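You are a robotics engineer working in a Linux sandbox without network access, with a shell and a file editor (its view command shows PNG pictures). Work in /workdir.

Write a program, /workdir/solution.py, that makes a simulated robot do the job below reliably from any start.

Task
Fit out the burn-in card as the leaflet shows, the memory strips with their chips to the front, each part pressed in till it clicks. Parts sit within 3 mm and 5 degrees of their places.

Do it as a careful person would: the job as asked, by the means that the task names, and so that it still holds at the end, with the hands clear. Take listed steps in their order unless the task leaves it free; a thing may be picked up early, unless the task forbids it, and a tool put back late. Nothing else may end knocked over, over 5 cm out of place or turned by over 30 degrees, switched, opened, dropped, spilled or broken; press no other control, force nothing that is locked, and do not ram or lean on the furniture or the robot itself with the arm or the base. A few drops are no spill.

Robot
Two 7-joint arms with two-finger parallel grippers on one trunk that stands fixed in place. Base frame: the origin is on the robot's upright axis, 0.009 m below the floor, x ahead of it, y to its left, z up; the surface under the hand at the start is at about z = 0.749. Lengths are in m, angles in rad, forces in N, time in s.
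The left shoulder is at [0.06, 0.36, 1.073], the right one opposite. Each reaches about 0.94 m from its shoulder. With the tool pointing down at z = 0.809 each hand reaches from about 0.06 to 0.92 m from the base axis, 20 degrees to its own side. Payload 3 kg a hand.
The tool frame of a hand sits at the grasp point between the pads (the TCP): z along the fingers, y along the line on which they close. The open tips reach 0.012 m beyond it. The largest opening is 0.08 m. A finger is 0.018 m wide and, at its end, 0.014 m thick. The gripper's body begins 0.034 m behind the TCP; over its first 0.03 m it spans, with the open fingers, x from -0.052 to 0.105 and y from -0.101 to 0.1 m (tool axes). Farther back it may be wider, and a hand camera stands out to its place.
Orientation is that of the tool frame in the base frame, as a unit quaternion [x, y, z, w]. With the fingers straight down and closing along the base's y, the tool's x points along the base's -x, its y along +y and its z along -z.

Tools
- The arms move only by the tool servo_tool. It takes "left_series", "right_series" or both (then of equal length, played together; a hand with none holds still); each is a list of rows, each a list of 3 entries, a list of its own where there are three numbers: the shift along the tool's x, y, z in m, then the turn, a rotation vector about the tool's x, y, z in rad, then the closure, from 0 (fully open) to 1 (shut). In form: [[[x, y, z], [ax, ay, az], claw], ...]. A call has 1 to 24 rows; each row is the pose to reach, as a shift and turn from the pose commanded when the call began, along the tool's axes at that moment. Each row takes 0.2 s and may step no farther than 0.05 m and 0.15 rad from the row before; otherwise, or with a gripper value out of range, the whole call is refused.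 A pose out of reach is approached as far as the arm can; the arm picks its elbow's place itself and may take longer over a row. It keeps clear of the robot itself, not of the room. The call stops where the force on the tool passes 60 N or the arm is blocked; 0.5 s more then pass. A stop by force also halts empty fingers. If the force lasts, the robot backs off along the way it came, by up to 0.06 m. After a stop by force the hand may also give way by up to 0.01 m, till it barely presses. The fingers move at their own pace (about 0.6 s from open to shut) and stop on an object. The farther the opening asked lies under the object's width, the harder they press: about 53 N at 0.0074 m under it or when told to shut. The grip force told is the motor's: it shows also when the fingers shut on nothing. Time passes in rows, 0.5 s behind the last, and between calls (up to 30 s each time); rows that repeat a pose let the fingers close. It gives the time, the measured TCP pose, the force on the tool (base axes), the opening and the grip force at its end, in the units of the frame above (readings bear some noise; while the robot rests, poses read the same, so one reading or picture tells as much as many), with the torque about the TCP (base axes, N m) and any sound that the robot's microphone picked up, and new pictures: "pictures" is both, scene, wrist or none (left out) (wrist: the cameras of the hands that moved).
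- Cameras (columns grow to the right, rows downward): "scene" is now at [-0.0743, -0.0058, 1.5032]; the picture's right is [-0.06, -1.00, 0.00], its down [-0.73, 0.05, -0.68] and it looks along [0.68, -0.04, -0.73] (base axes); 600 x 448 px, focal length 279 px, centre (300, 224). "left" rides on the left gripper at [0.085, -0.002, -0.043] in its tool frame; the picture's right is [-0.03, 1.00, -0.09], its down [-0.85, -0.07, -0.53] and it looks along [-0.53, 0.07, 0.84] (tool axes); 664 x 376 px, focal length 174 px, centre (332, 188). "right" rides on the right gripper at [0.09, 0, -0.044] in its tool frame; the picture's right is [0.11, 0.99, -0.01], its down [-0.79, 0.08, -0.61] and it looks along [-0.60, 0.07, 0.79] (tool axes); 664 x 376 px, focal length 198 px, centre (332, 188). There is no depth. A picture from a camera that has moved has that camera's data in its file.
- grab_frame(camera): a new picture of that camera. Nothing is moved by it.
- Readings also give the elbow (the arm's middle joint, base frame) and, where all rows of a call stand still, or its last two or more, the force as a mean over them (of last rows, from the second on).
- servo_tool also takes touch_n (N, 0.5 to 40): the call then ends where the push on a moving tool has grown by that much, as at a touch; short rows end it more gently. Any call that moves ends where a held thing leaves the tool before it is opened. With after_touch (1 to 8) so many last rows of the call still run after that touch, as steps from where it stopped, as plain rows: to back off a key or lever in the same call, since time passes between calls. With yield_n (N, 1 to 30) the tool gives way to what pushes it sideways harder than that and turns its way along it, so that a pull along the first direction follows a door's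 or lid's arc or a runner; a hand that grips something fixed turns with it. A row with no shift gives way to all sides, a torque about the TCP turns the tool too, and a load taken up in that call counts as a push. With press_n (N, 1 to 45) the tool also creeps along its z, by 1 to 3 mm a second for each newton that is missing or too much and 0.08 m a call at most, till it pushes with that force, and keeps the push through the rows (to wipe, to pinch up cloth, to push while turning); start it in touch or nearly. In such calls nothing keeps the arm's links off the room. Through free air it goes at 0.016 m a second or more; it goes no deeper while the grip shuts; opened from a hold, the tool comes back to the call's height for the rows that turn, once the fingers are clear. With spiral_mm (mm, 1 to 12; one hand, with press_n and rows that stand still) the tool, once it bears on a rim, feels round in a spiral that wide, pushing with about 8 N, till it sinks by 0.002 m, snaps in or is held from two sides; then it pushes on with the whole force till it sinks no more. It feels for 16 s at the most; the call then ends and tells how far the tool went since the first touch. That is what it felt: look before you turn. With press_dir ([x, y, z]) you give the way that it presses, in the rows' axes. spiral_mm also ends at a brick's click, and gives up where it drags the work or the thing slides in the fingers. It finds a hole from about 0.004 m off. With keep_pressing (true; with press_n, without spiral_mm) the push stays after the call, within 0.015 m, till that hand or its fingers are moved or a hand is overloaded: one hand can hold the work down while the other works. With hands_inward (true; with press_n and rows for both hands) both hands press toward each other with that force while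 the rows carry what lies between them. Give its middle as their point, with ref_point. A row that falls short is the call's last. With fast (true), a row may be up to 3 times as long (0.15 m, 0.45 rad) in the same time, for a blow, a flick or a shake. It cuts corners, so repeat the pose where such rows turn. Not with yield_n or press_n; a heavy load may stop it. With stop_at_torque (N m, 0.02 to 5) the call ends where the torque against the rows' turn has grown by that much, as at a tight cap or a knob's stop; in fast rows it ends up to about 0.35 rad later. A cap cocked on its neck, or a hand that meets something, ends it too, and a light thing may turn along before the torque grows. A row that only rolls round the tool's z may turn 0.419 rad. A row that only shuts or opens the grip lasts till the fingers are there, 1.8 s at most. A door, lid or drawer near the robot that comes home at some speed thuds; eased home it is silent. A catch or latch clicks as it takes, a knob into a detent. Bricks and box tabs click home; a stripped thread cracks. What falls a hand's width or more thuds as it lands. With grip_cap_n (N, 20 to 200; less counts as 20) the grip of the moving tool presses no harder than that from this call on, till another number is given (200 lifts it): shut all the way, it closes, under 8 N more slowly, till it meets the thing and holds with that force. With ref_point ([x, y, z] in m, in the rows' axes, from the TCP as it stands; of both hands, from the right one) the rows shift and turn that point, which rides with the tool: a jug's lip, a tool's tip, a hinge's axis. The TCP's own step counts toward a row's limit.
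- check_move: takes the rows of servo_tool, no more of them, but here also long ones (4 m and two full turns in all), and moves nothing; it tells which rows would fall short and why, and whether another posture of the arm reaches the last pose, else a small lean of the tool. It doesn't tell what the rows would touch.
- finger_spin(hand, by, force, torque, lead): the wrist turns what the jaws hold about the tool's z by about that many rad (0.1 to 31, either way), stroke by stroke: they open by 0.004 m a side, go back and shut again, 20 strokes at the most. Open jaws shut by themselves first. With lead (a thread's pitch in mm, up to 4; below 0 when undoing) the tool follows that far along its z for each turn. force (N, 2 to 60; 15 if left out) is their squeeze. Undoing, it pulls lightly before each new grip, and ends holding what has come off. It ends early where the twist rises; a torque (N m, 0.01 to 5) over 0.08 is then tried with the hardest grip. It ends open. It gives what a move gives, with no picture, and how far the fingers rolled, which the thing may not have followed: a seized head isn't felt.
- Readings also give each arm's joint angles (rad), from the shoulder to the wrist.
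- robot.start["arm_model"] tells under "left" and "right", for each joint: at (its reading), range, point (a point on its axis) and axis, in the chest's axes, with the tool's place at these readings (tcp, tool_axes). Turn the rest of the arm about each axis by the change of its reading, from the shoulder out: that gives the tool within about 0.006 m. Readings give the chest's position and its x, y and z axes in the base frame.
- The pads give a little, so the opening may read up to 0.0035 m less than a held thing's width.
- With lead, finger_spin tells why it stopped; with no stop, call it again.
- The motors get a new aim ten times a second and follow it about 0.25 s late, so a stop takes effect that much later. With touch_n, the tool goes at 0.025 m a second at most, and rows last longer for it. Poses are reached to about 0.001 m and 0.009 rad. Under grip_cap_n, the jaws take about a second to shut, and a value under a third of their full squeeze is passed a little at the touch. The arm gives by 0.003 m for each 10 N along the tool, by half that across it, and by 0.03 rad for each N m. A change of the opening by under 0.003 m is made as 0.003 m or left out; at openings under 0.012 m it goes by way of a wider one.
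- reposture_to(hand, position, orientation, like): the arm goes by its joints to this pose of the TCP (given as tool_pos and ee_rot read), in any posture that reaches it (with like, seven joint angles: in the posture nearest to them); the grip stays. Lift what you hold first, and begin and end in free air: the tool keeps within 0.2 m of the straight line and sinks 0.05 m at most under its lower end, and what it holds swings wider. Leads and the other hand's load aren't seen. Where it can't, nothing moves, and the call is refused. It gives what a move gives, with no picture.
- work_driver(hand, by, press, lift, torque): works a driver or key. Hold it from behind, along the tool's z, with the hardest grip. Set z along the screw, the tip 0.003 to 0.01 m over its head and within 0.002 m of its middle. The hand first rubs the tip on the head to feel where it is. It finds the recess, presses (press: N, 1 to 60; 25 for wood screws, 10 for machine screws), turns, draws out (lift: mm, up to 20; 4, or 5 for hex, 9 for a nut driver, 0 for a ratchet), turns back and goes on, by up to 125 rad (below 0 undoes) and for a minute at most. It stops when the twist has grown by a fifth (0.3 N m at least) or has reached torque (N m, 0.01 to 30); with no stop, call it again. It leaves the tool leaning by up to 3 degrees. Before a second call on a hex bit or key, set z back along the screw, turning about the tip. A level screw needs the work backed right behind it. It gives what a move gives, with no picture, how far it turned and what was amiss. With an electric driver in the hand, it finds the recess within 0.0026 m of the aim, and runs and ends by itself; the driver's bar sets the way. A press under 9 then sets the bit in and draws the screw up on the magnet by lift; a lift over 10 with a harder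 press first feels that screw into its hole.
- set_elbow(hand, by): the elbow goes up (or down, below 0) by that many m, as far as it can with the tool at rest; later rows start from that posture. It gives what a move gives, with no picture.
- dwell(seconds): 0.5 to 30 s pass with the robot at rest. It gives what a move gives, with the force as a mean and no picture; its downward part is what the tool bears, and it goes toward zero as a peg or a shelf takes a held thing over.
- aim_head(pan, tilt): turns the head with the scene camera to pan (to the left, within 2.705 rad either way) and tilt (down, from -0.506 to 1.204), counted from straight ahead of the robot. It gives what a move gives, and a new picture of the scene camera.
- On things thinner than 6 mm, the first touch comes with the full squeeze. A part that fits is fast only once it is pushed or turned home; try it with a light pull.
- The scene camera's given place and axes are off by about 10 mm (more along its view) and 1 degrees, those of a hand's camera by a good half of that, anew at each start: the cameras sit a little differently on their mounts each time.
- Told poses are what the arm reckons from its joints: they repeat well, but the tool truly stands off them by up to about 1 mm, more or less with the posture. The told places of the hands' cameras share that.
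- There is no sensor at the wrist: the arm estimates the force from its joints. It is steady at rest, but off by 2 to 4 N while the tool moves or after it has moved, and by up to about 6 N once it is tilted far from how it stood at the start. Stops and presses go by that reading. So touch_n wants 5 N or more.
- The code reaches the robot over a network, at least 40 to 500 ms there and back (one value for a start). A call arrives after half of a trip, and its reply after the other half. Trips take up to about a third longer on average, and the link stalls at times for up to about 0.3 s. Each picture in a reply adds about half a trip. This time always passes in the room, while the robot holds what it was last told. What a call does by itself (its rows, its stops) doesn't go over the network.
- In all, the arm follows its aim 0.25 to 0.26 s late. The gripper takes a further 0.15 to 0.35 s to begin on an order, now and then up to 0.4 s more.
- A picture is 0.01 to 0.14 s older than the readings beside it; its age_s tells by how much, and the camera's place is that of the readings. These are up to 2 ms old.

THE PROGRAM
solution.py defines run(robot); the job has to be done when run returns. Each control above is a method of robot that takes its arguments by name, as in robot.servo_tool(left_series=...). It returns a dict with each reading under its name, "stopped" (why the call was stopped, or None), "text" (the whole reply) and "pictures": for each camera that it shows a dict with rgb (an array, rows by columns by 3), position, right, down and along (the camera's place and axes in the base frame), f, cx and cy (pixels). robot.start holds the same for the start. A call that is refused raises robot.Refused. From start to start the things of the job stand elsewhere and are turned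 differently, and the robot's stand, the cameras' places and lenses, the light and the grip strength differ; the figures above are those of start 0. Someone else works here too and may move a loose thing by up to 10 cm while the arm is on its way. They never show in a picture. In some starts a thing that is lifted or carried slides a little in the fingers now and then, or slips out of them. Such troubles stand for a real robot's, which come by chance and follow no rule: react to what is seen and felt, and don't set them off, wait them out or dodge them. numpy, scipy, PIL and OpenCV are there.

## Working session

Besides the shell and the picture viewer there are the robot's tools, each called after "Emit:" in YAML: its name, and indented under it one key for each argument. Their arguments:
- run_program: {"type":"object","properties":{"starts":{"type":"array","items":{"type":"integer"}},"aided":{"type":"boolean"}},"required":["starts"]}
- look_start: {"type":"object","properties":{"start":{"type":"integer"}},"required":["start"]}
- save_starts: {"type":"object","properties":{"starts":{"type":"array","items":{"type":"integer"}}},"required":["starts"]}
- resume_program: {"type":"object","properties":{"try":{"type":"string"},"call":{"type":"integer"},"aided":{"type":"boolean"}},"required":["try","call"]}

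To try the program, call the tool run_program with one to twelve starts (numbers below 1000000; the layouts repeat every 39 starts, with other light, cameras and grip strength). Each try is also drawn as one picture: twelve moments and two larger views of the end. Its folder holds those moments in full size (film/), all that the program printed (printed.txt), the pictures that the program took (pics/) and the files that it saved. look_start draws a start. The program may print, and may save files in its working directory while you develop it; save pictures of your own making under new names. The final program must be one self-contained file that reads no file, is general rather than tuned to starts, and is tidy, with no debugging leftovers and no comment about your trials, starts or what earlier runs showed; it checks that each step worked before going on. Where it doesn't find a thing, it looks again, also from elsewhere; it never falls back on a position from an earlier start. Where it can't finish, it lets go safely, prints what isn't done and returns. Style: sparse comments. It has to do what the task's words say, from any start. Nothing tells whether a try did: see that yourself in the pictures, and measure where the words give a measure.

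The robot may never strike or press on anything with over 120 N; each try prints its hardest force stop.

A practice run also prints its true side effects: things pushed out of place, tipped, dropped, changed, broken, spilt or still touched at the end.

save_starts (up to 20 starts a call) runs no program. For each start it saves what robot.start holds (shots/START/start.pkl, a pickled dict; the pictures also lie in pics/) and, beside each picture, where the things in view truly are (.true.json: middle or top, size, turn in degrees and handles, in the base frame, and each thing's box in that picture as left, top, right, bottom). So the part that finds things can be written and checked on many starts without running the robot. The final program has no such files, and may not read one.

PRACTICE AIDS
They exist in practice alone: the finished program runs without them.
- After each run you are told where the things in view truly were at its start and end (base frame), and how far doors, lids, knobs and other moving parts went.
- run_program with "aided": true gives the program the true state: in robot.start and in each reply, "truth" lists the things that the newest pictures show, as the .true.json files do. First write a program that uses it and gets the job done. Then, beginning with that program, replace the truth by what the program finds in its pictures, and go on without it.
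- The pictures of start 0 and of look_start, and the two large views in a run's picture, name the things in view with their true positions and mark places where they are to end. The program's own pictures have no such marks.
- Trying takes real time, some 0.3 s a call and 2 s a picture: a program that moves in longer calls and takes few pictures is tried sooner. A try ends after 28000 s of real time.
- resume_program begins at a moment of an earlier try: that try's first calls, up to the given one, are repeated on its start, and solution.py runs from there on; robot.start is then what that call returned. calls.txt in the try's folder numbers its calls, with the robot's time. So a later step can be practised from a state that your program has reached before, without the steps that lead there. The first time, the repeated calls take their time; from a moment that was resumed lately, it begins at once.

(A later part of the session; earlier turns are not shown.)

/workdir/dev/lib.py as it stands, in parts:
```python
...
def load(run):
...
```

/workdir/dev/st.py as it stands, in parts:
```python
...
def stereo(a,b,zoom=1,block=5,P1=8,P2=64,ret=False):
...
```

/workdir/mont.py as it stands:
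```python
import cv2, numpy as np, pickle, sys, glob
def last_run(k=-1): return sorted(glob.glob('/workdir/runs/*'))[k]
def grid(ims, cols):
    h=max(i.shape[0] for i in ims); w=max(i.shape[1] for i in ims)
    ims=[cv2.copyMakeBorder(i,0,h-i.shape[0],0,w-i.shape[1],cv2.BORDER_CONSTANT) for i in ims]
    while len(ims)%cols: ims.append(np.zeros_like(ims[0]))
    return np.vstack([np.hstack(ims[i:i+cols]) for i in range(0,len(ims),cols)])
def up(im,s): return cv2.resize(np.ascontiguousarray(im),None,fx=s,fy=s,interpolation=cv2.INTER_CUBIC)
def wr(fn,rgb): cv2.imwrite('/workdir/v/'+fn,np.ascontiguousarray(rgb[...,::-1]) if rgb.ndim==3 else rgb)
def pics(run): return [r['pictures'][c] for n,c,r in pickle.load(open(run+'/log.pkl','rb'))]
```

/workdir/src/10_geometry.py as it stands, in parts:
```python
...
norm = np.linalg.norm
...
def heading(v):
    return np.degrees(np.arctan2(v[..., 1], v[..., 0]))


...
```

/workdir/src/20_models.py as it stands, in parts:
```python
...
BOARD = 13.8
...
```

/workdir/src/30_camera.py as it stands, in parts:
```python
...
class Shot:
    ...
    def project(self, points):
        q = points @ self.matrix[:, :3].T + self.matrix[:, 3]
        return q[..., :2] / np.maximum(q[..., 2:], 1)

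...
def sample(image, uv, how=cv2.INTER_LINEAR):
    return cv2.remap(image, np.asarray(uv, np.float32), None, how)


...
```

Emit:
run_program:
  starts: [0,1,2,3,6,9,50,12,14,15]
  aided: true

```text
start 0: the program ran to its end; ended at 463 s after 361 calls; force stops 0; side effects: none; picture: runs/013_start0/film.png
truly, at the start (base frame, m): memory strip middle [0.664, 0.273, 0.771], turned -159.0 degrees; memory strip middle [0.672, 0.25, 0.771], turned -159.0 degrees; memory strip middle [0.681, 0.228, 0.771], turned -159.0 degrees; memory strip middle [0.689, 0.206, 0.771], turned -159.0 degrees; flash carrier middle [0.51, -0.148, 0.76], turned 131.0 degrees; flash carrier middle [0.805, -0.007, 0.76], turned 112.0 degrees; heat sink middle [0.514, 0.044, 0.76], turned 142.0 degrees; orange relay middle [0.557, -0.293, 0.757], turned -146.0 degrees; blade fuse middle [0.63, -0.255, 0.751], turned -171.0 degrees; blade fuse middle [0.473, -0.03, 0.751], turned 144.0 degrees; bias link middle [0.778, -0.24, 0.754], turned 98.0 degrees; bias link middle [0.612, -0.144, 0.76], turned 146.0 degrees; cube sensor middle [0.583, 0.339, 0.767], turned -82.0 degrees; round sensor middle [0.575, 0.392, 0.77], turned -82.0 degrees; clamp thumb nut middle [0.642, 0.345, 0.764], turned -82.0 degrees; memory strip holder middle [0.677, 0.238, 0.757], turned -69.0 degrees
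truly, at the end (base frame, m): memory strip middle [0.664, 0.273, 0.771], turned -159.0 degrees; memory strip middle [0.672, 0.25, 0.771], turned -159.0 degrees; memory strip middle [0.681, 0.228, 0.771], turned -159.0 degrees; memory strip middle [0.689, 0.206, 0.771], turned -159.0 degrees; flash carrier middle [0.51, -0.148, 0.76], turned 131.0 degrees; flash carrier middle [0.805, -0.007, 0.76], turned 112.0 degrees; heat sink middle [0.514, 0.044, 0.76], turned 142.0 degrees; orange relay middle [0.557, -0.293, 0.757], turned -146.0 degrees; blade fuse middle [0.63, -0.255, 0.751], turned -171.0 degrees; blade fuse middle [0.473, -0.03, 0.751], turned 144.0 degrees; bias link middle [0.778, -0.24, 0.754], turned 98.0 degrees; bias link middle [0.612, -0.144, 0.76], turned 146.0 degrees; socket thumb nut middle [0.598, -0.46, 0.809], turned -82.0 degrees; socket thumb nut middle [0.608, -0.531, 0.809], turned -82.0 degrees; pressure plate middle [0.603, -0.496, 0.798], turned -82.0 degrees; guide frame middle [0.603, -0.496, 0.784], turned -82.0 degrees

start 1: the program ran to its end; ended at 496 s after 358 calls; force stops 0; side effects: none; picture: runs/013_start1/film.png
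truly, at the start (base frame, m): memory strip middle [0.557, 0.323, 0.757], turned 28.0 degrees; memory strip middle [0.568, 0.303, 0.757], turned 28.0 degrees; memory strip middle [0.578, 0.284, 0.757], turned -152.0 degrees; memory strip middle [0.59, 0.263, 0.757], turned -152.0 degrees; flash carrier middle [0.773, 0.092, 0.747], turned 40.0 degrees; flash carrier middle [0.799, -0.067, 0.747], turned -3.0 degrees; heat sink middle [0.713, -0.134, 0.753], turned 159.0 degrees; orange relay middle [0.716, -0.039, 0.748], turned 125.0 degrees; blade fuse middle [0.803, 0.164, 0.738], turned -76.0 degrees; blade fuse middle [0.703, -0.194, 0.738], turned 157.0 degrees; bias link middle [0.802, -0.01, 0.741], turned 170.0 degrees; bias link middle [0.49, -0.096, 0.741], turned -163.0 degrees; memory strip holder middle [0.573, 0.293, 0.744], turned -62.0 degrees; cube sensor middle [0.576, 0.423, 0.754], turned -93.0 degrees; clamp thumb nut middle [0.634, 0.418, 0.751], turned -93.0 degrees; socket thumb nut middle [0.695, -0.348, 0.804], turned -95.0 degrees
truly, at the end (base frame, m): memory strip middle [0.557, 0.323, 0.757], turned 28.0 degrees; memory strip middle [0.568, 0.303, 0.757], turned 28.0 degrees; memory strip middle [0.578, 0.284, 0.757], turned -152.0 degrees; memory strip middle [0.59, 0.263, 0.757], turned -152.0 degrees; flash carrier middle [0.773, 0.092, 0.747], turned 40.0 degrees; flash carrier middle [0.799, -0.067, 0.747], turned -3.0 degrees; heat sink middle [0.713, -0.134, 0.753], turned 159.0 degrees; orange relay middle [0.716, -0.039, 0.748], turned 125.0 degrees; blade fuse middle [0.803, 0.164, 0.738], turned -76.0 degrees; blade fuse middle [0.703, -0.194, 0.738], turned 157.0 degrees; bias link middle [0.802, -0.01, 0.741],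 turned 170.0 degrees; bias link middle [0.49, -0.096, 0.741], turned -163.0 degrees; round sensor middle [0.578, 0.475, 0.757], turned -93.0 degrees; cube sensor middle [0.576, 0.423, 0.754], turned -93.0 degrees; fixture plate middle [0.529, 0.641, 0.791], turned -68.0 degrees; clamp thumb nut middle [0.637, 0.474, 0.751], turned -93.0 degrees

start 2: the program ran to its end; ended at 426 s after 351 calls; force stops 0; side effects: none; picture: runs/013_start2/film.png
truly, at the start (base frame, m): memory strip middle [0.63, 0.181, 0.755], turned -162.0 degrees; memory strip middle [0.637, 0.159, 0.755], turned -162.0 degrees; memory strip middle [0.644, 0.138, 0.755], turned -162.0 degrees; memory strip middle [0.651, 0.117, 0.755], turned -162.0 degrees; flash carrier middle [0.485, -0.203, 0.745], turned -149.0 degrees; flash carrier middle [0.65, -0.218, 0.75], turned -175.0 degrees; heat sink middle [0.822, 0.014, 0.745], turned -47.0 degrees; orange relay middle [0.845, -0.039, 0.742], turned 134.0 degrees; blade fuse middle [0.54, -0.056, 0.736], turned -96.0 degrees; blade fuse middle [0.554, -0.073, 0.736], turned 55.0 degrees; bias link middle [0.821, -0.127, 0.739], turned 57.0 degrees; bias link middle [0.567, -0.228, 0.739], turned -93.0 degrees; round sensor middle [0.663, 0.33, 0.756], turned -92.0 degrees; cube sensor middle [0.661, 0.276, 0.751], turned -92.0 degrees; memory strip holder middle [0.641, 0.147, 0.742], turned -72.0 degrees; clamp thumb nut middle [0.721, 0.272, 0.75], turned -92.0 degrees
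truly, at the end (base frame, m): memory strip middle [0.63, 0.181, 0.755], turned -162.0 degrees; memory strip middle [0.637, 0.159, 0.755], turned -162.0 degrees; memory strip middle [0.644, 0.138, 0.755], turned -162.0 degrees; memory strip middle [0.651, 0.117, 0.755], turned -162.0 degrees; flash carrier middle [0.485, -0.203, 0.745], turned -149.0 degrees; flash carrier middle [0.65, -0.218, 0.75], turned -175.0 degrees; heat sink middle [0.822, 0.014, 0.745], turned -47.0 degrees; orange relay middle [0.845, -0.039, 0.742], turned 134.0 degrees; blade fuse middle [0.54, -0.056, 0.736], turned -96.0 degrees; blade fuse middle [0.554, -0.073, 0.736], turned 55.0 degrees; bias link middle [0.821, -0.127, 0.739], turned 57.0 degrees; bias link middle [0.567, -0.228, 0.739], turned -93.0 degrees; scorched contact block middle [0.62, -0.435, 0.748], turned -149.0 degrees; spare part pad middle [0.62, -0.435, 0.737]; fixture plate middle [0.677, 0.472, 0.789], turned -91.0 degrees; socket thumb nut middle [0.715, -0.547, 0.794], turned -61.0 degrees

start 3: the program ran to its end; ended at 461 s after 363 calls; force stops 0; side effects: none; picture: runs/013_start3/film.png
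truly, at the start (base frame, m): memory strip middle [0.517, 0.22, 0.767], turned 169.0 degrees; memory strip middle [0.513, 0.198, 0.767], turned 169.0 degrees; memory strip middle [0.509, 0.176, 0.767], turned 169.0 degrees; memory strip middle [0.504, 0.152, 0.767], turned -11.0 degrees; flash carrier middle [0.419, -0.098, 0.758], turned 91.0 degrees; flash carrier middle [0.721, -0.049, 0.758], turned -74.0 degrees; heat sink middle [0.749, -0.334, 0.758], turned -145.0 degrees; orange relay middle [0.403, -0.29, 0.755], turned 127.0 degrees; blade fuse middle [0.754, -0.082, 0.749], turned 2.0 degrees; blade fuse middle [0.465, -0.107, 0.749], turned -178.0 degrees; bias link middle [0.608, -0.227, 0.757], turned 64.0 degrees; bias link middle [0.453, -0.169, 0.752], turned 138.0 degrees; memory strip holder middle [0.511, 0.186, 0.755], turned -101.0 degrees; spacer sleeve middle [0.599, 0.303, 0.787], turned -98.0 degrees; plug holder middle [0.654, -0.237, 0.755], turned -90.0 degrees; scorched contact block middle [0.579, -0.358, 0.761], turned -86.0 degrees
truly, at the end (base frame, m): memory strip middle [0.517, 0.22, 0.767], turned 169.0 degrees; memory strip middle [0.513, 0.198, 0.767], turned 169.0 degrees; memory strip middle [0.509, 0.176, 0.767], turned 169.0 degrees; memory strip middle [0.504, 0.152, 0.767], turned -11.0 degrees; flash carrier middle [0.419, -0.098, 0.758], turned 91.0 degrees; flash carrier middle [0.721, -0.049, 0.758], turned -74.0 degrees; heat sink middle [0.749, -0.334, 0.758], turned -145.0 degrees; orange relay middle [0.403, -0.29, 0.755], turned 127.0 degrees; blade fuse middle [0.754, -0.082, 0.749], turned 2.0 degrees; blade fuse middle [0.465, -0.107, 0.749], turned -178.0 degrees; bias link middle [0.608, -0.227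, 0.757], turned 64.0 degrees; bias link middle [0.453, -0.169, 0.752], turned 138.0 degrees; socket thumb nut middle [0.58, -0.489, 0.81], turned -72.0 degrees; round sensor middle [0.492, 0.37, 0.769], turned -98.0 degrees; fixture plate middle [0.518, 0.543, 0.806], turned -84.0 degrees; pressure plate middle [0.592, -0.525, 0.798], turned -72.0 degrees
   ! stopped in row 2 (right hand): the arm was blocked (arm near the robot's body); the commanded pose is now the measured one ["right hand out of reach, approached as far as the arm can: row 1 (row 1: the arm would meet the robot's body; short by 0.001 m and 0.052 rad)"]

start 6: the program ran to its end; ended at 388 s after 317 calls; force stops 0; side effects: none; picture: runs/013_start6/film.png
truly, at the start (base frame, m): memory strip middle [0.719, 0.22, 0.761], turned -158.0 degrees; memory strip middle [0.728, 0.199, 0.761], turned -158.0 degrees; memory strip middle [0.736, 0.177, 0.761], turned -158.0 degrees; memory strip middle [0.745, 0.155, 0.761], turned -158.0 degrees; flash carrier middle [0.863, -0.011, 0.751], turned -128.0 degrees; flash carrier middle [0.815, -0.305, 0.751], turned 8.0 degrees; heat sink middle [0.708, -0.3, 0.751], turned -3.0 degrees; orange relay middle [0.53, -0.14, 0.748], turned 37.0 degrees; blade fuse middle [0.87, -0.088, 0.742], turned 180.0 degrees; blade fuse middle [0.84, -0.165, 0.749], turned 142.0 degrees; bias link middle [0.76, -0.307, 0.745], turned -13.0 degrees; bias link middle [0.546, -0.071, 0.745], turned 107.0 degrees; scorched contact block middle [0.7, -0.367, 0.754], turned -84.0 degrees; spare part pad middle [0.7, -0.367, 0.743], turned -84.0 degrees; plug holder middle [0.741, -0.194, 0.748], turned -90.0 degrees; socket thumb nut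 middle [0.686, -0.503, 0.803], turned -31.0 degrees
truly, at the end (base frame, m): memory strip middle [0.719, 0.22, 0.761], turned -158.0 degrees; memory strip middle [0.728, 0.199, 0.761], turned -158.0 degrees; memory strip middle [0.736, 0.177, 0.761], turned -158.0 degrees; memory strip middle [0.745, 0.155, 0.761], turned -158.0 degrees; flash carrier middle [0.863, -0.011, 0.751], turned -128.0 degrees; flash carrier middle [0.815, -0.305, 0.751], turned 8.0 degrees; heat sink middle [0.708, -0.3, 0.751], turned -3.0 degrees; orange relay middle [0.53, -0.14, 0.748], turned 37.0 degrees; blade fuse middle [0.87, -0.088, 0.742], turned 180.0 degrees; bias link middle [0.76, -0.307, 0.745], turned -13.0 degrees; bias link middle [0.546, -0.071, 0.745], turned 107.0 degrees; fixture plate middle [0.607, 0.521, 0.797], turned -105.0 degrees; socket thumb nut middle [0.686, -0.503, 0.803], turned -31.0 degrees; pressure plate middle [0.718, -0.522, 0.791], turned -31.0 degrees; round sensor middle [0.655, 0.326, 0.761], turned -62.0 degrees; guide frame middle [0.718, -0.522, 0.777], turned -31.0 degrees

start 9: the program ran to its end; ended at 439 s after 339 calls; force stops 0; side effects: none; picture: runs/013_start9/film.png
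truly, at the start (base frame, m): memory strip middle [0.672, 0.262, 0.754], turned 20.0 degrees; memory strip middle [0.693, 0.237, 0.754], turned 21.0 degrees; memory strip middle [0.701, 0.215, 0.754], turned 21.0 degrees; memory strip middle [0.71, 0.193, 0.754], turned 21.0 degrees; flash carrier middle [0.653, -0.164, 0.749], turned -23.0 degrees; flash carrier middle [0.488, -0.054, 0.743], turned 94.0 degrees; heat sink middle [0.878, -0.201, 0.743], turned 113.0 degrees; orange relay middle [0.576, -0.11, 0.74], turned 25.0 degrees; blade fuse middle [0.737, -0.23, 0.734], turned -59.0 degrees; blade fuse middle [0.579, -0.276, 0.734], turned 162.0 degrees; bias link middle [0.671, -0.225, 0.739], turned -123.0 degrees; bias link middle [0.846, 0.025, 0.737], turned 35.0 degrees; spacer sleeve middle [0.675, 0.333, 0.775], turned -87.0 degrees; memory strip holder middle [0.697, 0.227, 0.74], turned -69.0 degrees; clamp thumb nut middle [0.613, 0.328, 0.747], turned -87.0 degrees; spacer sleeve middle [0.672, 0.388, 0.775], turned -87.0 degrees
truly, at the end (base frame, m): memory strip middle [0.672, 0.262, 0.754], turned 20.0 degrees; memory strip middle [0.693, 0.237, 0.754], turned 21.0 degrees; memory strip middle [0.701, 0.215, 0.754], turned 21.0 degrees; memory strip middle [0.71, 0.193, 0.754], turned 21.0 degrees; flash carrier middle [0.653, -0.164, 0.749], turned -23.0 degrees; flash carrier middle [0.488, -0.054, 0.743], turned 94.0 degrees; heat sink middle [0.878, -0.201, 0.743], turned 113.0 degrees; orange relay middle [0.576, -0.11, 0.74], turned 25.0 degrees; blade fuse middle [0.737, -0.23, 0.734], turned -59.0 degrees; blade fuse middle [0.579, -0.276, 0.734], turned 162.0 degrees; bias link middle [0.671, -0.225, 0.739], turned -123.0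 degrees; bias link middle [0.846, 0.025, 0.737], turned 35.0 degrees; fixture plate middle [0.488, 0.55, 0.786], turned -48.0 degrees; round sensor middle [0.551, 0.381, 0.753], turned -87.0 degrees; cube sensor middle [0.554, 0.327, 0.749], turned -87.0 degrees; clamp thumb nut middle [0.61, 0.386, 0.747], turned -87.0 degrees

start 50: the program ran to its end; ended at 396 s after 340 calls; force stops 0; side effects: none; picture: runs/013_start50/film.png
truly, at the start (base frame, m): memory strip middle [0.692, 0.255, 0.77], turned -166.0 degrees; memory strip middle [0.698, 0.232, 0.77], turned -166.0 degrees; memory strip middle [0.703, 0.209, 0.77], turned -166.0 degrees; memory strip middle [0.725, 0.182, 0.77], turned -167.0 degrees; flash carrier middle [0.779, -0.225, 0.76], turned -166.0 degrees; flash carrier middle [0.571, 0.019, 0.76], turned 144.0 degrees; heat sink middle [0.701, -0.131, 0.766], turned -172.0 degrees; orange relay middle [0.661, -0.235, 0.76], turned 1.0 degrees; blade fuse middle [0.818, -0.277, 0.751], turned 163.0 degrees; blade fuse middle [0.903, -0.145, 0.751], turned -49.0 degrees; bias link middle [0.651, -0.133, 0.761], turned -167.0 degrees; bias link middle [0.53, -0.13, 0.753], turned -69.0 degrees; cube sensor middle [0.564, 0.321, 0.765], turned -76.0 degrees; clamp thumb nut middle [0.618, 0.333, 0.763], turned -76.0 degrees; spacer sleeve middle [0.674, 0.348, 0.788], turned -76.0 degrees; round sensor middle [0.552, 0.37, 0.769], turned -76.0 degrees
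truly, at the end (base frame, m): memory strip middle [0.692, 0.255, 0.77], turned -166.0 degrees; memory strip middle [0.698, 0.232, 0.77], turned -166.0 degrees; memory strip middle [0.703, 0.209, 0.77], turned -166.0 degrees; memory strip middle [0.725, 0.182, 0.77], turned -167.0 degrees; flash carrier middle [0.779, -0.225, 0.76], turned -166.0 degrees; flash carrier middle [0.527, -0.026, 0.76], turned 137.0 degrees; heat sink middle [0.701, -0.131, 0.766], turned -172.0 degrees; orange relay middle [0.661, -0.235, 0.76], turned 1.0 degrees; blade fuse middle [0.818, -0.277, 0.751], turned 163.0 degrees; bias link middle [0.651, -0.133, 0.761], turned -167.0 degrees; bias link middle [0.53, -0.13, 0.753], turned -69.0 degrees; fixture plate middle [0.536, 0.535, 0.802], turned -37.0 degrees; round sensor middle [0.552, 0.37, 0.769], turned -76.0 degrees; clamp thumb nut middle [0.605, 0.385, 0.763], turned -76.0 degrees; cube sensor middle [0.564, 0.321, 0.765], turned -76.0 degrees; spacer sleeve middle [0.662, 0.398, 0.788], turned -76.0 degrees

start 12: the program ran to its end; ended at 540 s after 359 calls; force stops 0; side effects: none; picture: runs/013_start12/film.png
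truly, at the start (base frame, m): memory strip middle [0.676, 0.298, 0.762], turned -11.0 degrees; memory strip middle [0.671, 0.274, 0.762], turned -11.0 degrees; memory strip middle [0.666, 0.251, 0.762], turned -11.0 degrees; memory strip middle [0.662, 0.228, 0.762], turned -11.0 degrees; flash carrier middle [0.804, 0.095, 0.752], turned 45.0 degrees; flash carrier middle [0.817, 0.012, 0.752], turned 78.0 degrees; heat sink middle [0.842, -0.174, 0.752], turned 134.0 degrees; orange relay middle [0.719, -0.181, 0.755], turned -170.0 degrees; blade fuse middle [0.548, 0.026, 0.743], turned -139.0 degrees; blade fuse middle [0.6, -0.255, 0.743], turned 8.0 degrees; bias link middle [0.833, -0.044, 0.745], turned -53.0 degrees; bias link middle [0.495, -0.031, 0.745], turned -34.0 degrees; memory strip holder middle [0.669, 0.264, 0.749], turned -101.0 degrees; cube sensor middle [0.585, 0.367, 0.758], turned -83.0 degrees; clamp thumb nut middle [0.642, 0.371, 0.755], turned -83.0 degrees; scorched contact block middle [0.674, -0.304, 0.754], turned -83.0 degrees
truly, at the end (base frame, m): memory strip middle [0.676, 0.298, 0.762], turned -11.0 degrees; memory strip middle [0.671, 0.274, 0.762], turned -11.0 degrees; memory strip middle [0.666, 0.251, 0.762], turned -11.0 degrees; memory strip middle [0.662, 0.228, 0.762], turned -11.0 degrees; flash carrier middle [0.804, 0.095, 0.752], turned 45.0 degrees; flash carrier middle [0.817, 0.012, 0.752], turned 78.0 degrees; heat sink middle [0.842, -0.174, 0.752], turned 134.0 degrees; orange relay middle [0.719, -0.181, 0.755], turned -170.0 degrees; blade fuse middle [0.548, 0.026, 0.743], turned -139.0 degrees; blade fuse middle [0.6, -0.255, 0.743], turned 8.0 degrees; bias link middle [0.833, -0.044, 0.745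], turned -53.0 degrees; bias link middle [0.495, -0.031, 0.745], turned -34.0 degrees; round sensor middle [0.58, 0.417, 0.761], turned -83.0 degrees; fixture plate middle [0.547, 0.583, 0.793], turned -32.0 degrees; cube sensor middle [0.585, 0.367, 0.758], turned -83.0 degrees; socket thumb nut middle [0.658, -0.407, 0.801], turned -66.0 degrees

start 14: the program ran to its end; ended at 407 s after 339 calls; force stops 0; side effects: none; picture: runs/013_start14/film.png
truly, at the start (base frame, m): memory strip middle [0.755, 0.324, 0.753], turned -169.0 degrees; memory strip middle [0.759, 0.3, 0.753], turned -169.0 degrees; memory strip middle [0.764, 0.277, 0.753], turned -169.0 degrees; memory strip middle [0.768, 0.253, 0.753], turned -169.0 degrees; flash carrier middle [0.885, -0.134, 0.743], turned 62.0 degrees; flash carrier middle [0.579, -0.22, 0.743], turned -90.0 degrees; heat sink middle [0.842, -0.226, 0.743], turned -144.0 degrees; orange relay middle [0.675, -0.126, 0.746], turned -71.0 degrees; blade fuse middle [0.782, -0.22, 0.734], turned -167.0 degrees; blade fuse middle [0.566, -0.158, 0.734], turned 136.0 degrees; bias link middle [0.729, -0.208, 0.736], turned 159.0 degrees; bias link middle [0.701, -0.078, 0.742], turned 27.0 degrees; cube sensor middle [0.608, 0.354, 0.748], turned -72.0 degrees; round sensor middle [0.592, 0.405, 0.754], turned -72.0 degrees; clamp thumb nut middle [0.664, 0.371, 0.748], turned -72.0 degrees; clamp thumb nut middle [0.647, 0.425, 0.748], turned -72.0 degrees
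truly, at the end (base frame, m): memory strip middle [0.755, 0.324, 0.753], turned -169.0 degrees; memory strip middle [0.759, 0.3, 0.753], turned -169.0 degrees; memory strip middle [0.764, 0.277, 0.753], turned -169.0 degrees; memory strip middle [0.768, 0.253, 0.753], turned -169.0 degrees; flash carrier middle [0.885, -0.134, 0.743], turned 62.0 degrees; flash carrier middle [0.579, -0.22, 0.743], turned -90.0 degrees; heat sink middle [0.842, -0.226, 0.743], turned -144.0 degrees; orange relay middle [0.675, -0.126, 0.746], turned -71.0 degrees; blade fuse middle [0.782, -0.22, 0.734], turned -167.0 degrees; blade fuse middle [0.566, -0.158, 0.734], turned 136.0 degrees; bias link middle [0.729, -0.208, 0.736], turned 159.0 degrees; bias link middle [0.701, -0.078, 0.742], turned 27.0 degrees; round sensor middle [0.592, 0.405, 0.754], turned -72.0 degrees; fixture plate middle [0.611, 0.578, 0.792], turned -83.0 degrees; cube sensor middle [0.608, 0.354, 0.748], turned -72.0 degrees; clamp thumb nut middle [0.647, 0.425, 0.748], turned -72.0 degrees

start 15: the program ran to its end; ended at 415 s after 362 calls; force stops 0; side effects: none; picture: runs/013_start15/film.png
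truly, at the start (base frame, m): memory strip middle [0.575, 0.134, 0.771], turned -26.0 degrees; memory strip middle [0.564, 0.113, 0.771], turned -26.0 degrees; memory strip middle [0.554, 0.092, 0.771], turned -26.0 degrees; memory strip middle [0.544, 0.07, 0.771], turned -26.0 degrees; flash carrier middle [0.512, -0.387, 0.76], turned -22.0 degrees; flash carrier middle [0.753, -0.303, 0.76], turned -169.0 degrees; heat sink middle [0.746, -0.156, 0.76], turned -72.0 degrees; orange relay middle [0.442, -0.257, 0.757], turned -11.0 degrees; blade fuse middle [0.73, -0.432, 0.752], turned 99.0 degrees; blade fuse middle [0.756, -0.369, 0.752], turned -42.0 degrees; bias link middle [0.391, -0.246, 0.754], turned 144.0 degrees; bias link middle [0.737, -0.223, 0.754], turned 42.0 degrees; scorched contact block middle [0.537, -0.471, 0.763], turned -96.0 degrees; plug holder middle [0.609, -0.313, 0.757], turned -96.0 degrees; spare part pad middle [0.537, -0.471, 0.752], turned -96.0 degrees; cube sensor middle [0.618, 0.194, 0.767], turned -112.0 degrees
truly, at the end (base frame, m): memory strip middle [0.575, 0.134, 0.771], turned -26.0 degrees; memory strip middle [0.564, 0.113, 0.771], turned -26.0 degrees; memory strip middle [0.554, 0.092, 0.771], turned -26.0 degrees; memory strip middle [0.544, 0.07, 0.771], turned -26.0 degrees; flash carrier middle [0.512, -0.387, 0.76], turned -22.0 degrees; flash carrier middle [0.753, -0.303, 0.76], turned -169.0 degrees; heat sink middle [0.746, -0.156, 0.76], turned -72.0 degrees; orange relay middle [0.442, -0.257, 0.757], turned -11.0 degrees; blade fuse middle [0.73, -0.432, 0.752], turned 99.0 degrees; blade fuse middle [0.756, -0.369, 0.752], turned -42.0 degrees; bias link middle [0.391, -0.246, 0.754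], turned 144.0 degrees; bias link middle [0.737, -0.223, 0.754], turned 42.0 degrees; scorched contact block middle [0.537, -0.471, 0.763], turned -96.0 degrees; spare part pad middle [0.537, -0.471, 0.752], turned -96.0 degrees; socket thumb nut middle [0.587, -0.628, 0.809], turned -51.0 degrees; fixture plate middle [0.587, 0.401, 0.807], turned -67.0 degrees
```

```bash
cd /workdir
cat >> dev/lib.py <<'EOF'
ALL = (0, 1, 2, 3, 6, 9, 10, 12, 14, 15, 17, 18, 50)
KIND = {'flash carrier': 'flash', 'heat sink': 'sink', 'orange relay': 'relay', 'blade fuse': 'fuse', 'bias link': 'link', 'memory strip': 'strip', 'memory strip holder': 'holder'}
def groups(d):
    g = {}
    for s in d['shots']:
        if isinstance(s.tag, tuple): g.setdefault(s.tag[1], []).append(s)
    return sorted([(KIND[v[0].tag[0]], np.array(v[0].tag[2]) * 1000, v) for v in g.values()], key=lambda e: e[0])
def crop(s, p, half, z):
    u = s.project(np.array(p, float))
    return up(cv2.getRectSubPix(s.rgb, (2 * half, 2 * half), (round(u[0]) + .5, round(u[1]) + .5)), z)
EOF
cat > dev/t.py <<'EOF'
from lib import *
ims=[];L=[]
for st in ALL:
    d=load(st); g=groups(d); print(st,[(k,len(v)) for k,p,v in g if len(v)<8],len(g), d['card'][:3,3].round(),heading(d['card'][:3,0]).round())
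    row=[crop(v[0],p,*((40,2) if k!='holder' else (128,.625))) for k,p,v in g][:9]
    ims+=row+[row[0]*0]*(9-len(row))
wr('a.png',grid(ims,9).transpose(1,0,2))
EOF
cd dev && python t.py
```

```text
0 [] 9 [673.  34. 763.] -91.0
1 [] 9 [636. 107. 750.] -84.0
2 [('relay', 6), ('sink', 6)] 9 [696. -41. 748.] -91.0
3 [] 9 [603.  -9. 760.] -91.0
6 [] 7 [710.  -8. 754.] -84.0
9 [] 8 [701.  42. 746.] -76.0
10 [] 9 [607. 156. 743.] -72.0
12 [] 9 [678.  55. 755.] -83.0
14 [] 8 [701.  72. 745.] -93.0
15 [] 9 [ 614. -123.  763.] -97.0
17 [] 9 [667.  10. 752.] -84.0
18 [] 9 [735. -64. 750.] -100.0
50 [] 8 [709.  16. 763.] -77.0
```

View /workdir/v/a.png

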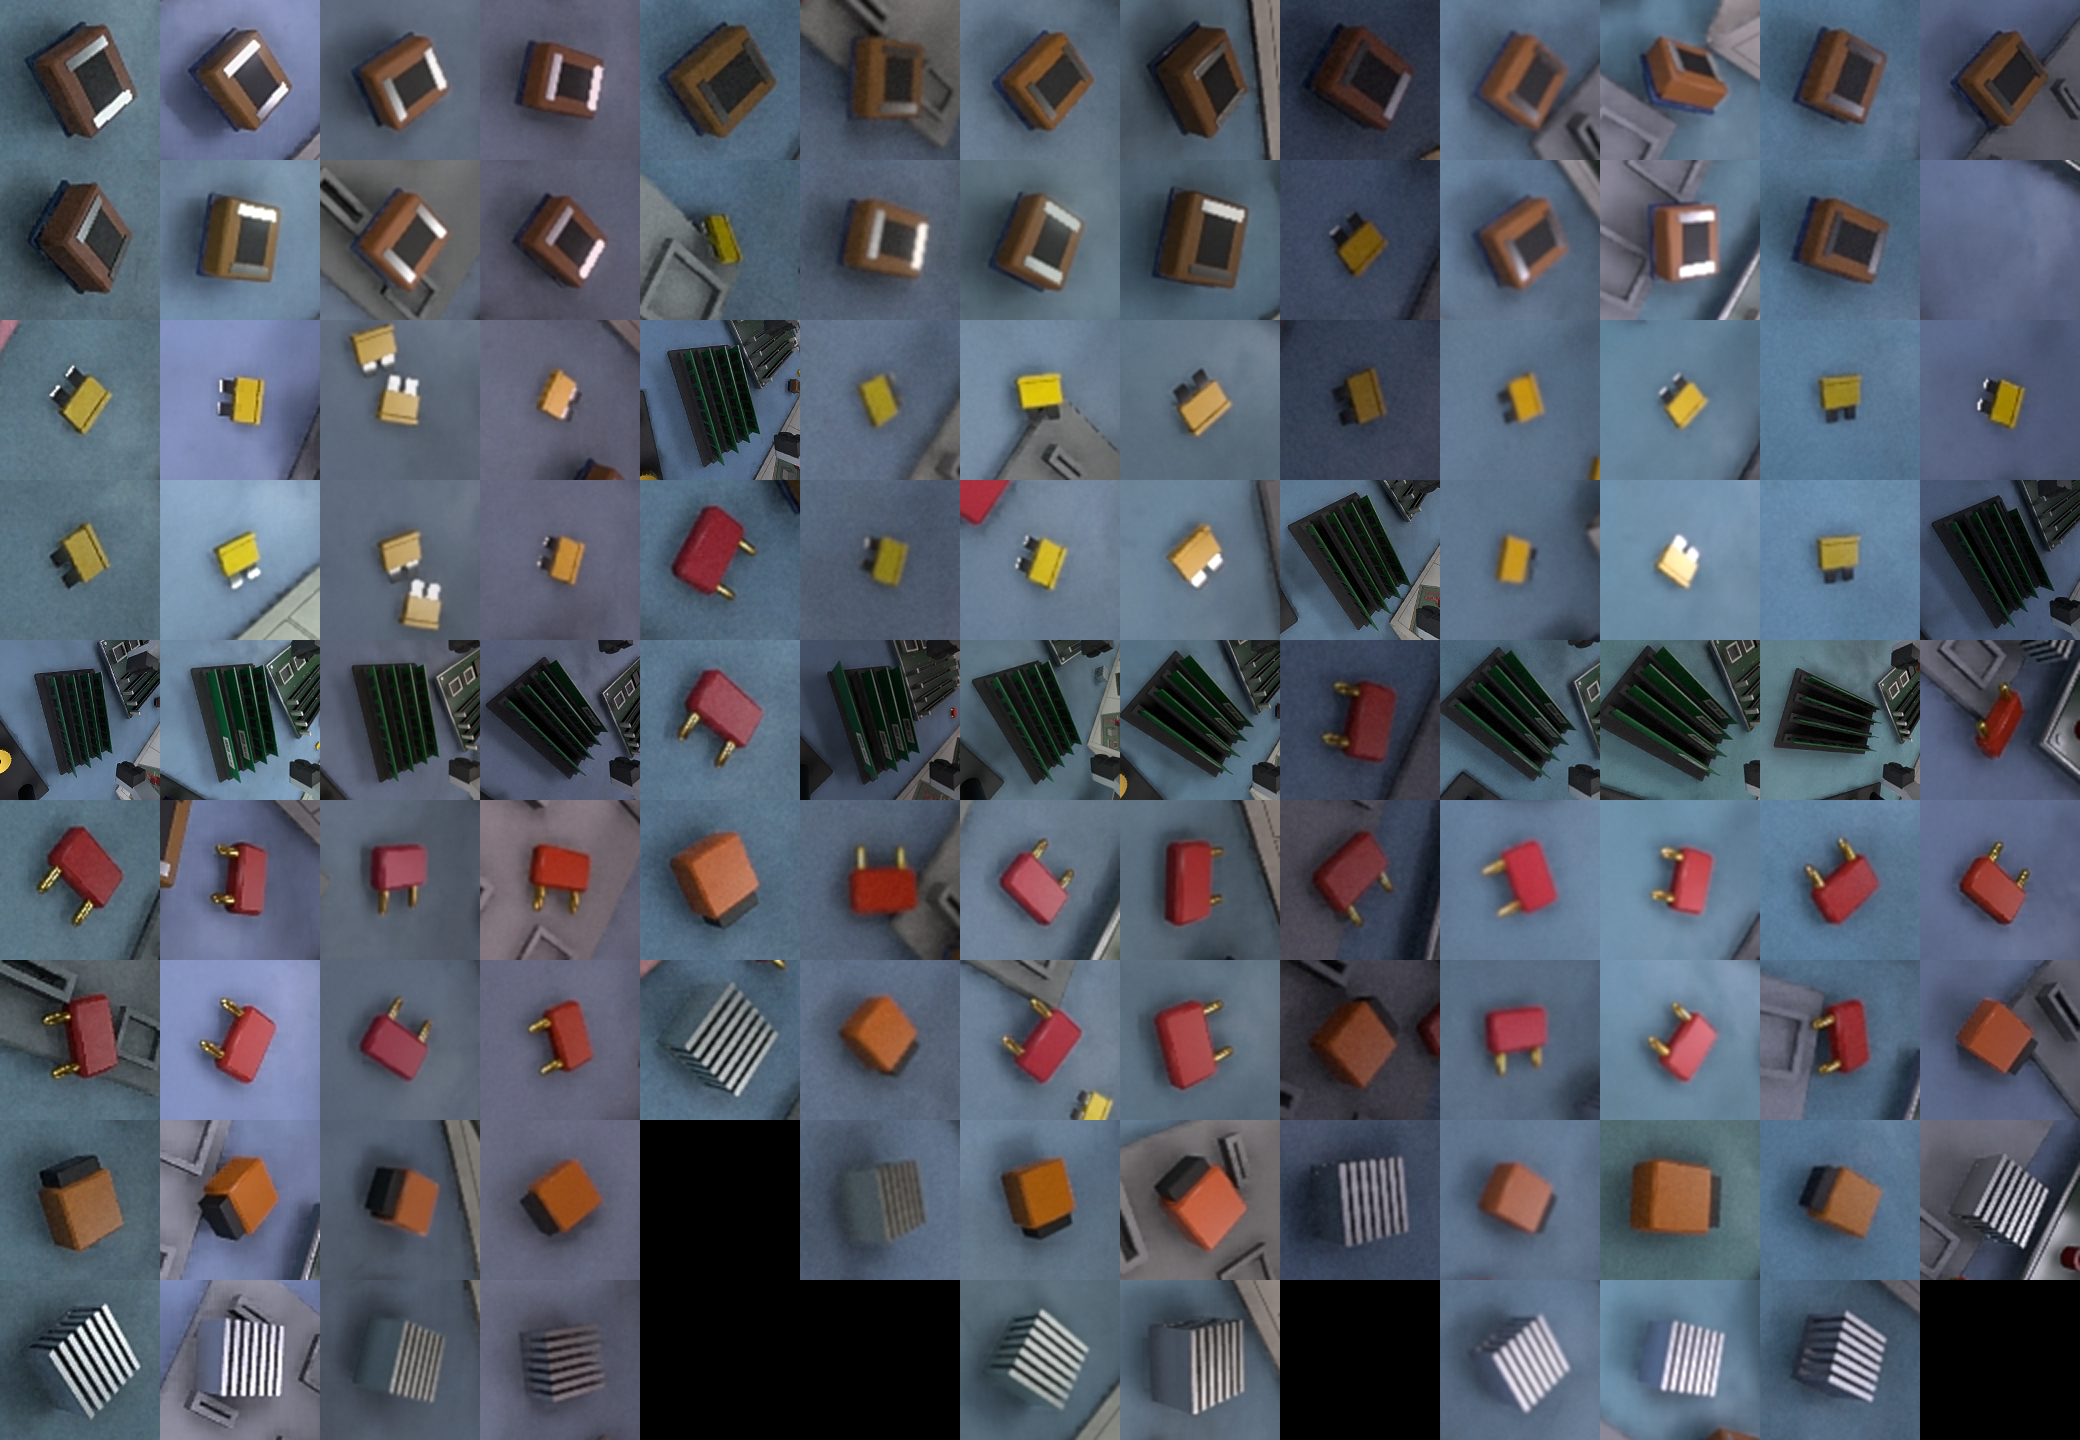

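```bash
cd /workdir && cat > dev/t.py <<'EOF'
from st import *
ims=[]
for st in ALL:
    d=load(st); table=d['card'][2,3]-BOARD*d['scale']
    S=[s for s in d['shots'] if s.tag=='high' and s.arm=='right']
    P=np.vstack([stereo(S[k],S[k+1]) for k in range(0,len(S),2)])
    c=d['card'][:3,3]
    P=P[(P[:,2]>table+90)&(P[:,2]<table+260)&(P[:,0]<1150)&(P[:,0]>650)&(abs(P[:,1]-c[1])<250)]
    best=max((np.linalg.lstsq(np.c_[q[:,1:],np.ones(3)],q[:,0],rcond=None)[0] for q in P[np.random.randint(len(P),size=(200,3))]),key=lambda w:(abs(P[:,1:]@w[:2]+w[2]-P[:,0])<5).sum())
    y,z=np.meshgrid(c[1]+np.arange(270,-270,-1.05),table+np.arange(300,0,-1.05))
    G=np.dstack([y*best[0]+z*best[1]+best[2],y,z])
    foot=c[1]*best[0]+table*best[1]+best[2]
    print(st,'foot',round(foot),'behind',round(foot-c[0]),'yaw',np.degrees(np.arctan(best[:2])).round())
    def cover(s):
        u=s.project(G[::10,60:-60:10]); return sample(s.open,u,cv2.INTER_NEAREST).mean()
    s=max([s for s in d['shots'] if s.arm=='right'],key=lambda s:cover(s)-norm(s.eye-G[150,250])/1500)
    ims.append(sample(s.rgb,s.project(G),cv2.INTER_CUBIC))
wr('a.png',grid(ims,4))
EOF
cd dev && python t.py
```

```text
0 foot 871 behind 198 yaw [ 1. 31.]
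1 foot 833 behind 196 yaw [-5. 30.]
2 foot 887 behind 191 yaw [ 2. 30.]
3 foot 787 behind 184 yaw [-6. 29.]
6 foot 903 behind 194 yaw [-6. 30.]
9 foot 892 behind 191 yaw [-18.  31.]
10 foot 803 behind 197 yaw [-4. 31.]
12 foot 855 behind 177 yaw [-6. 31.]
14 foot 888 behind 187 yaw [-7. 32.]
15 foot 810 behind 195 yaw [ 5. 31.]
17 foot 821 behind 154 yaw [ 8. 29.]
18 foot 916 behind 181 yaw [14. 34.]
50 foot 900 behind 191 yaw [-9. 32.]
```

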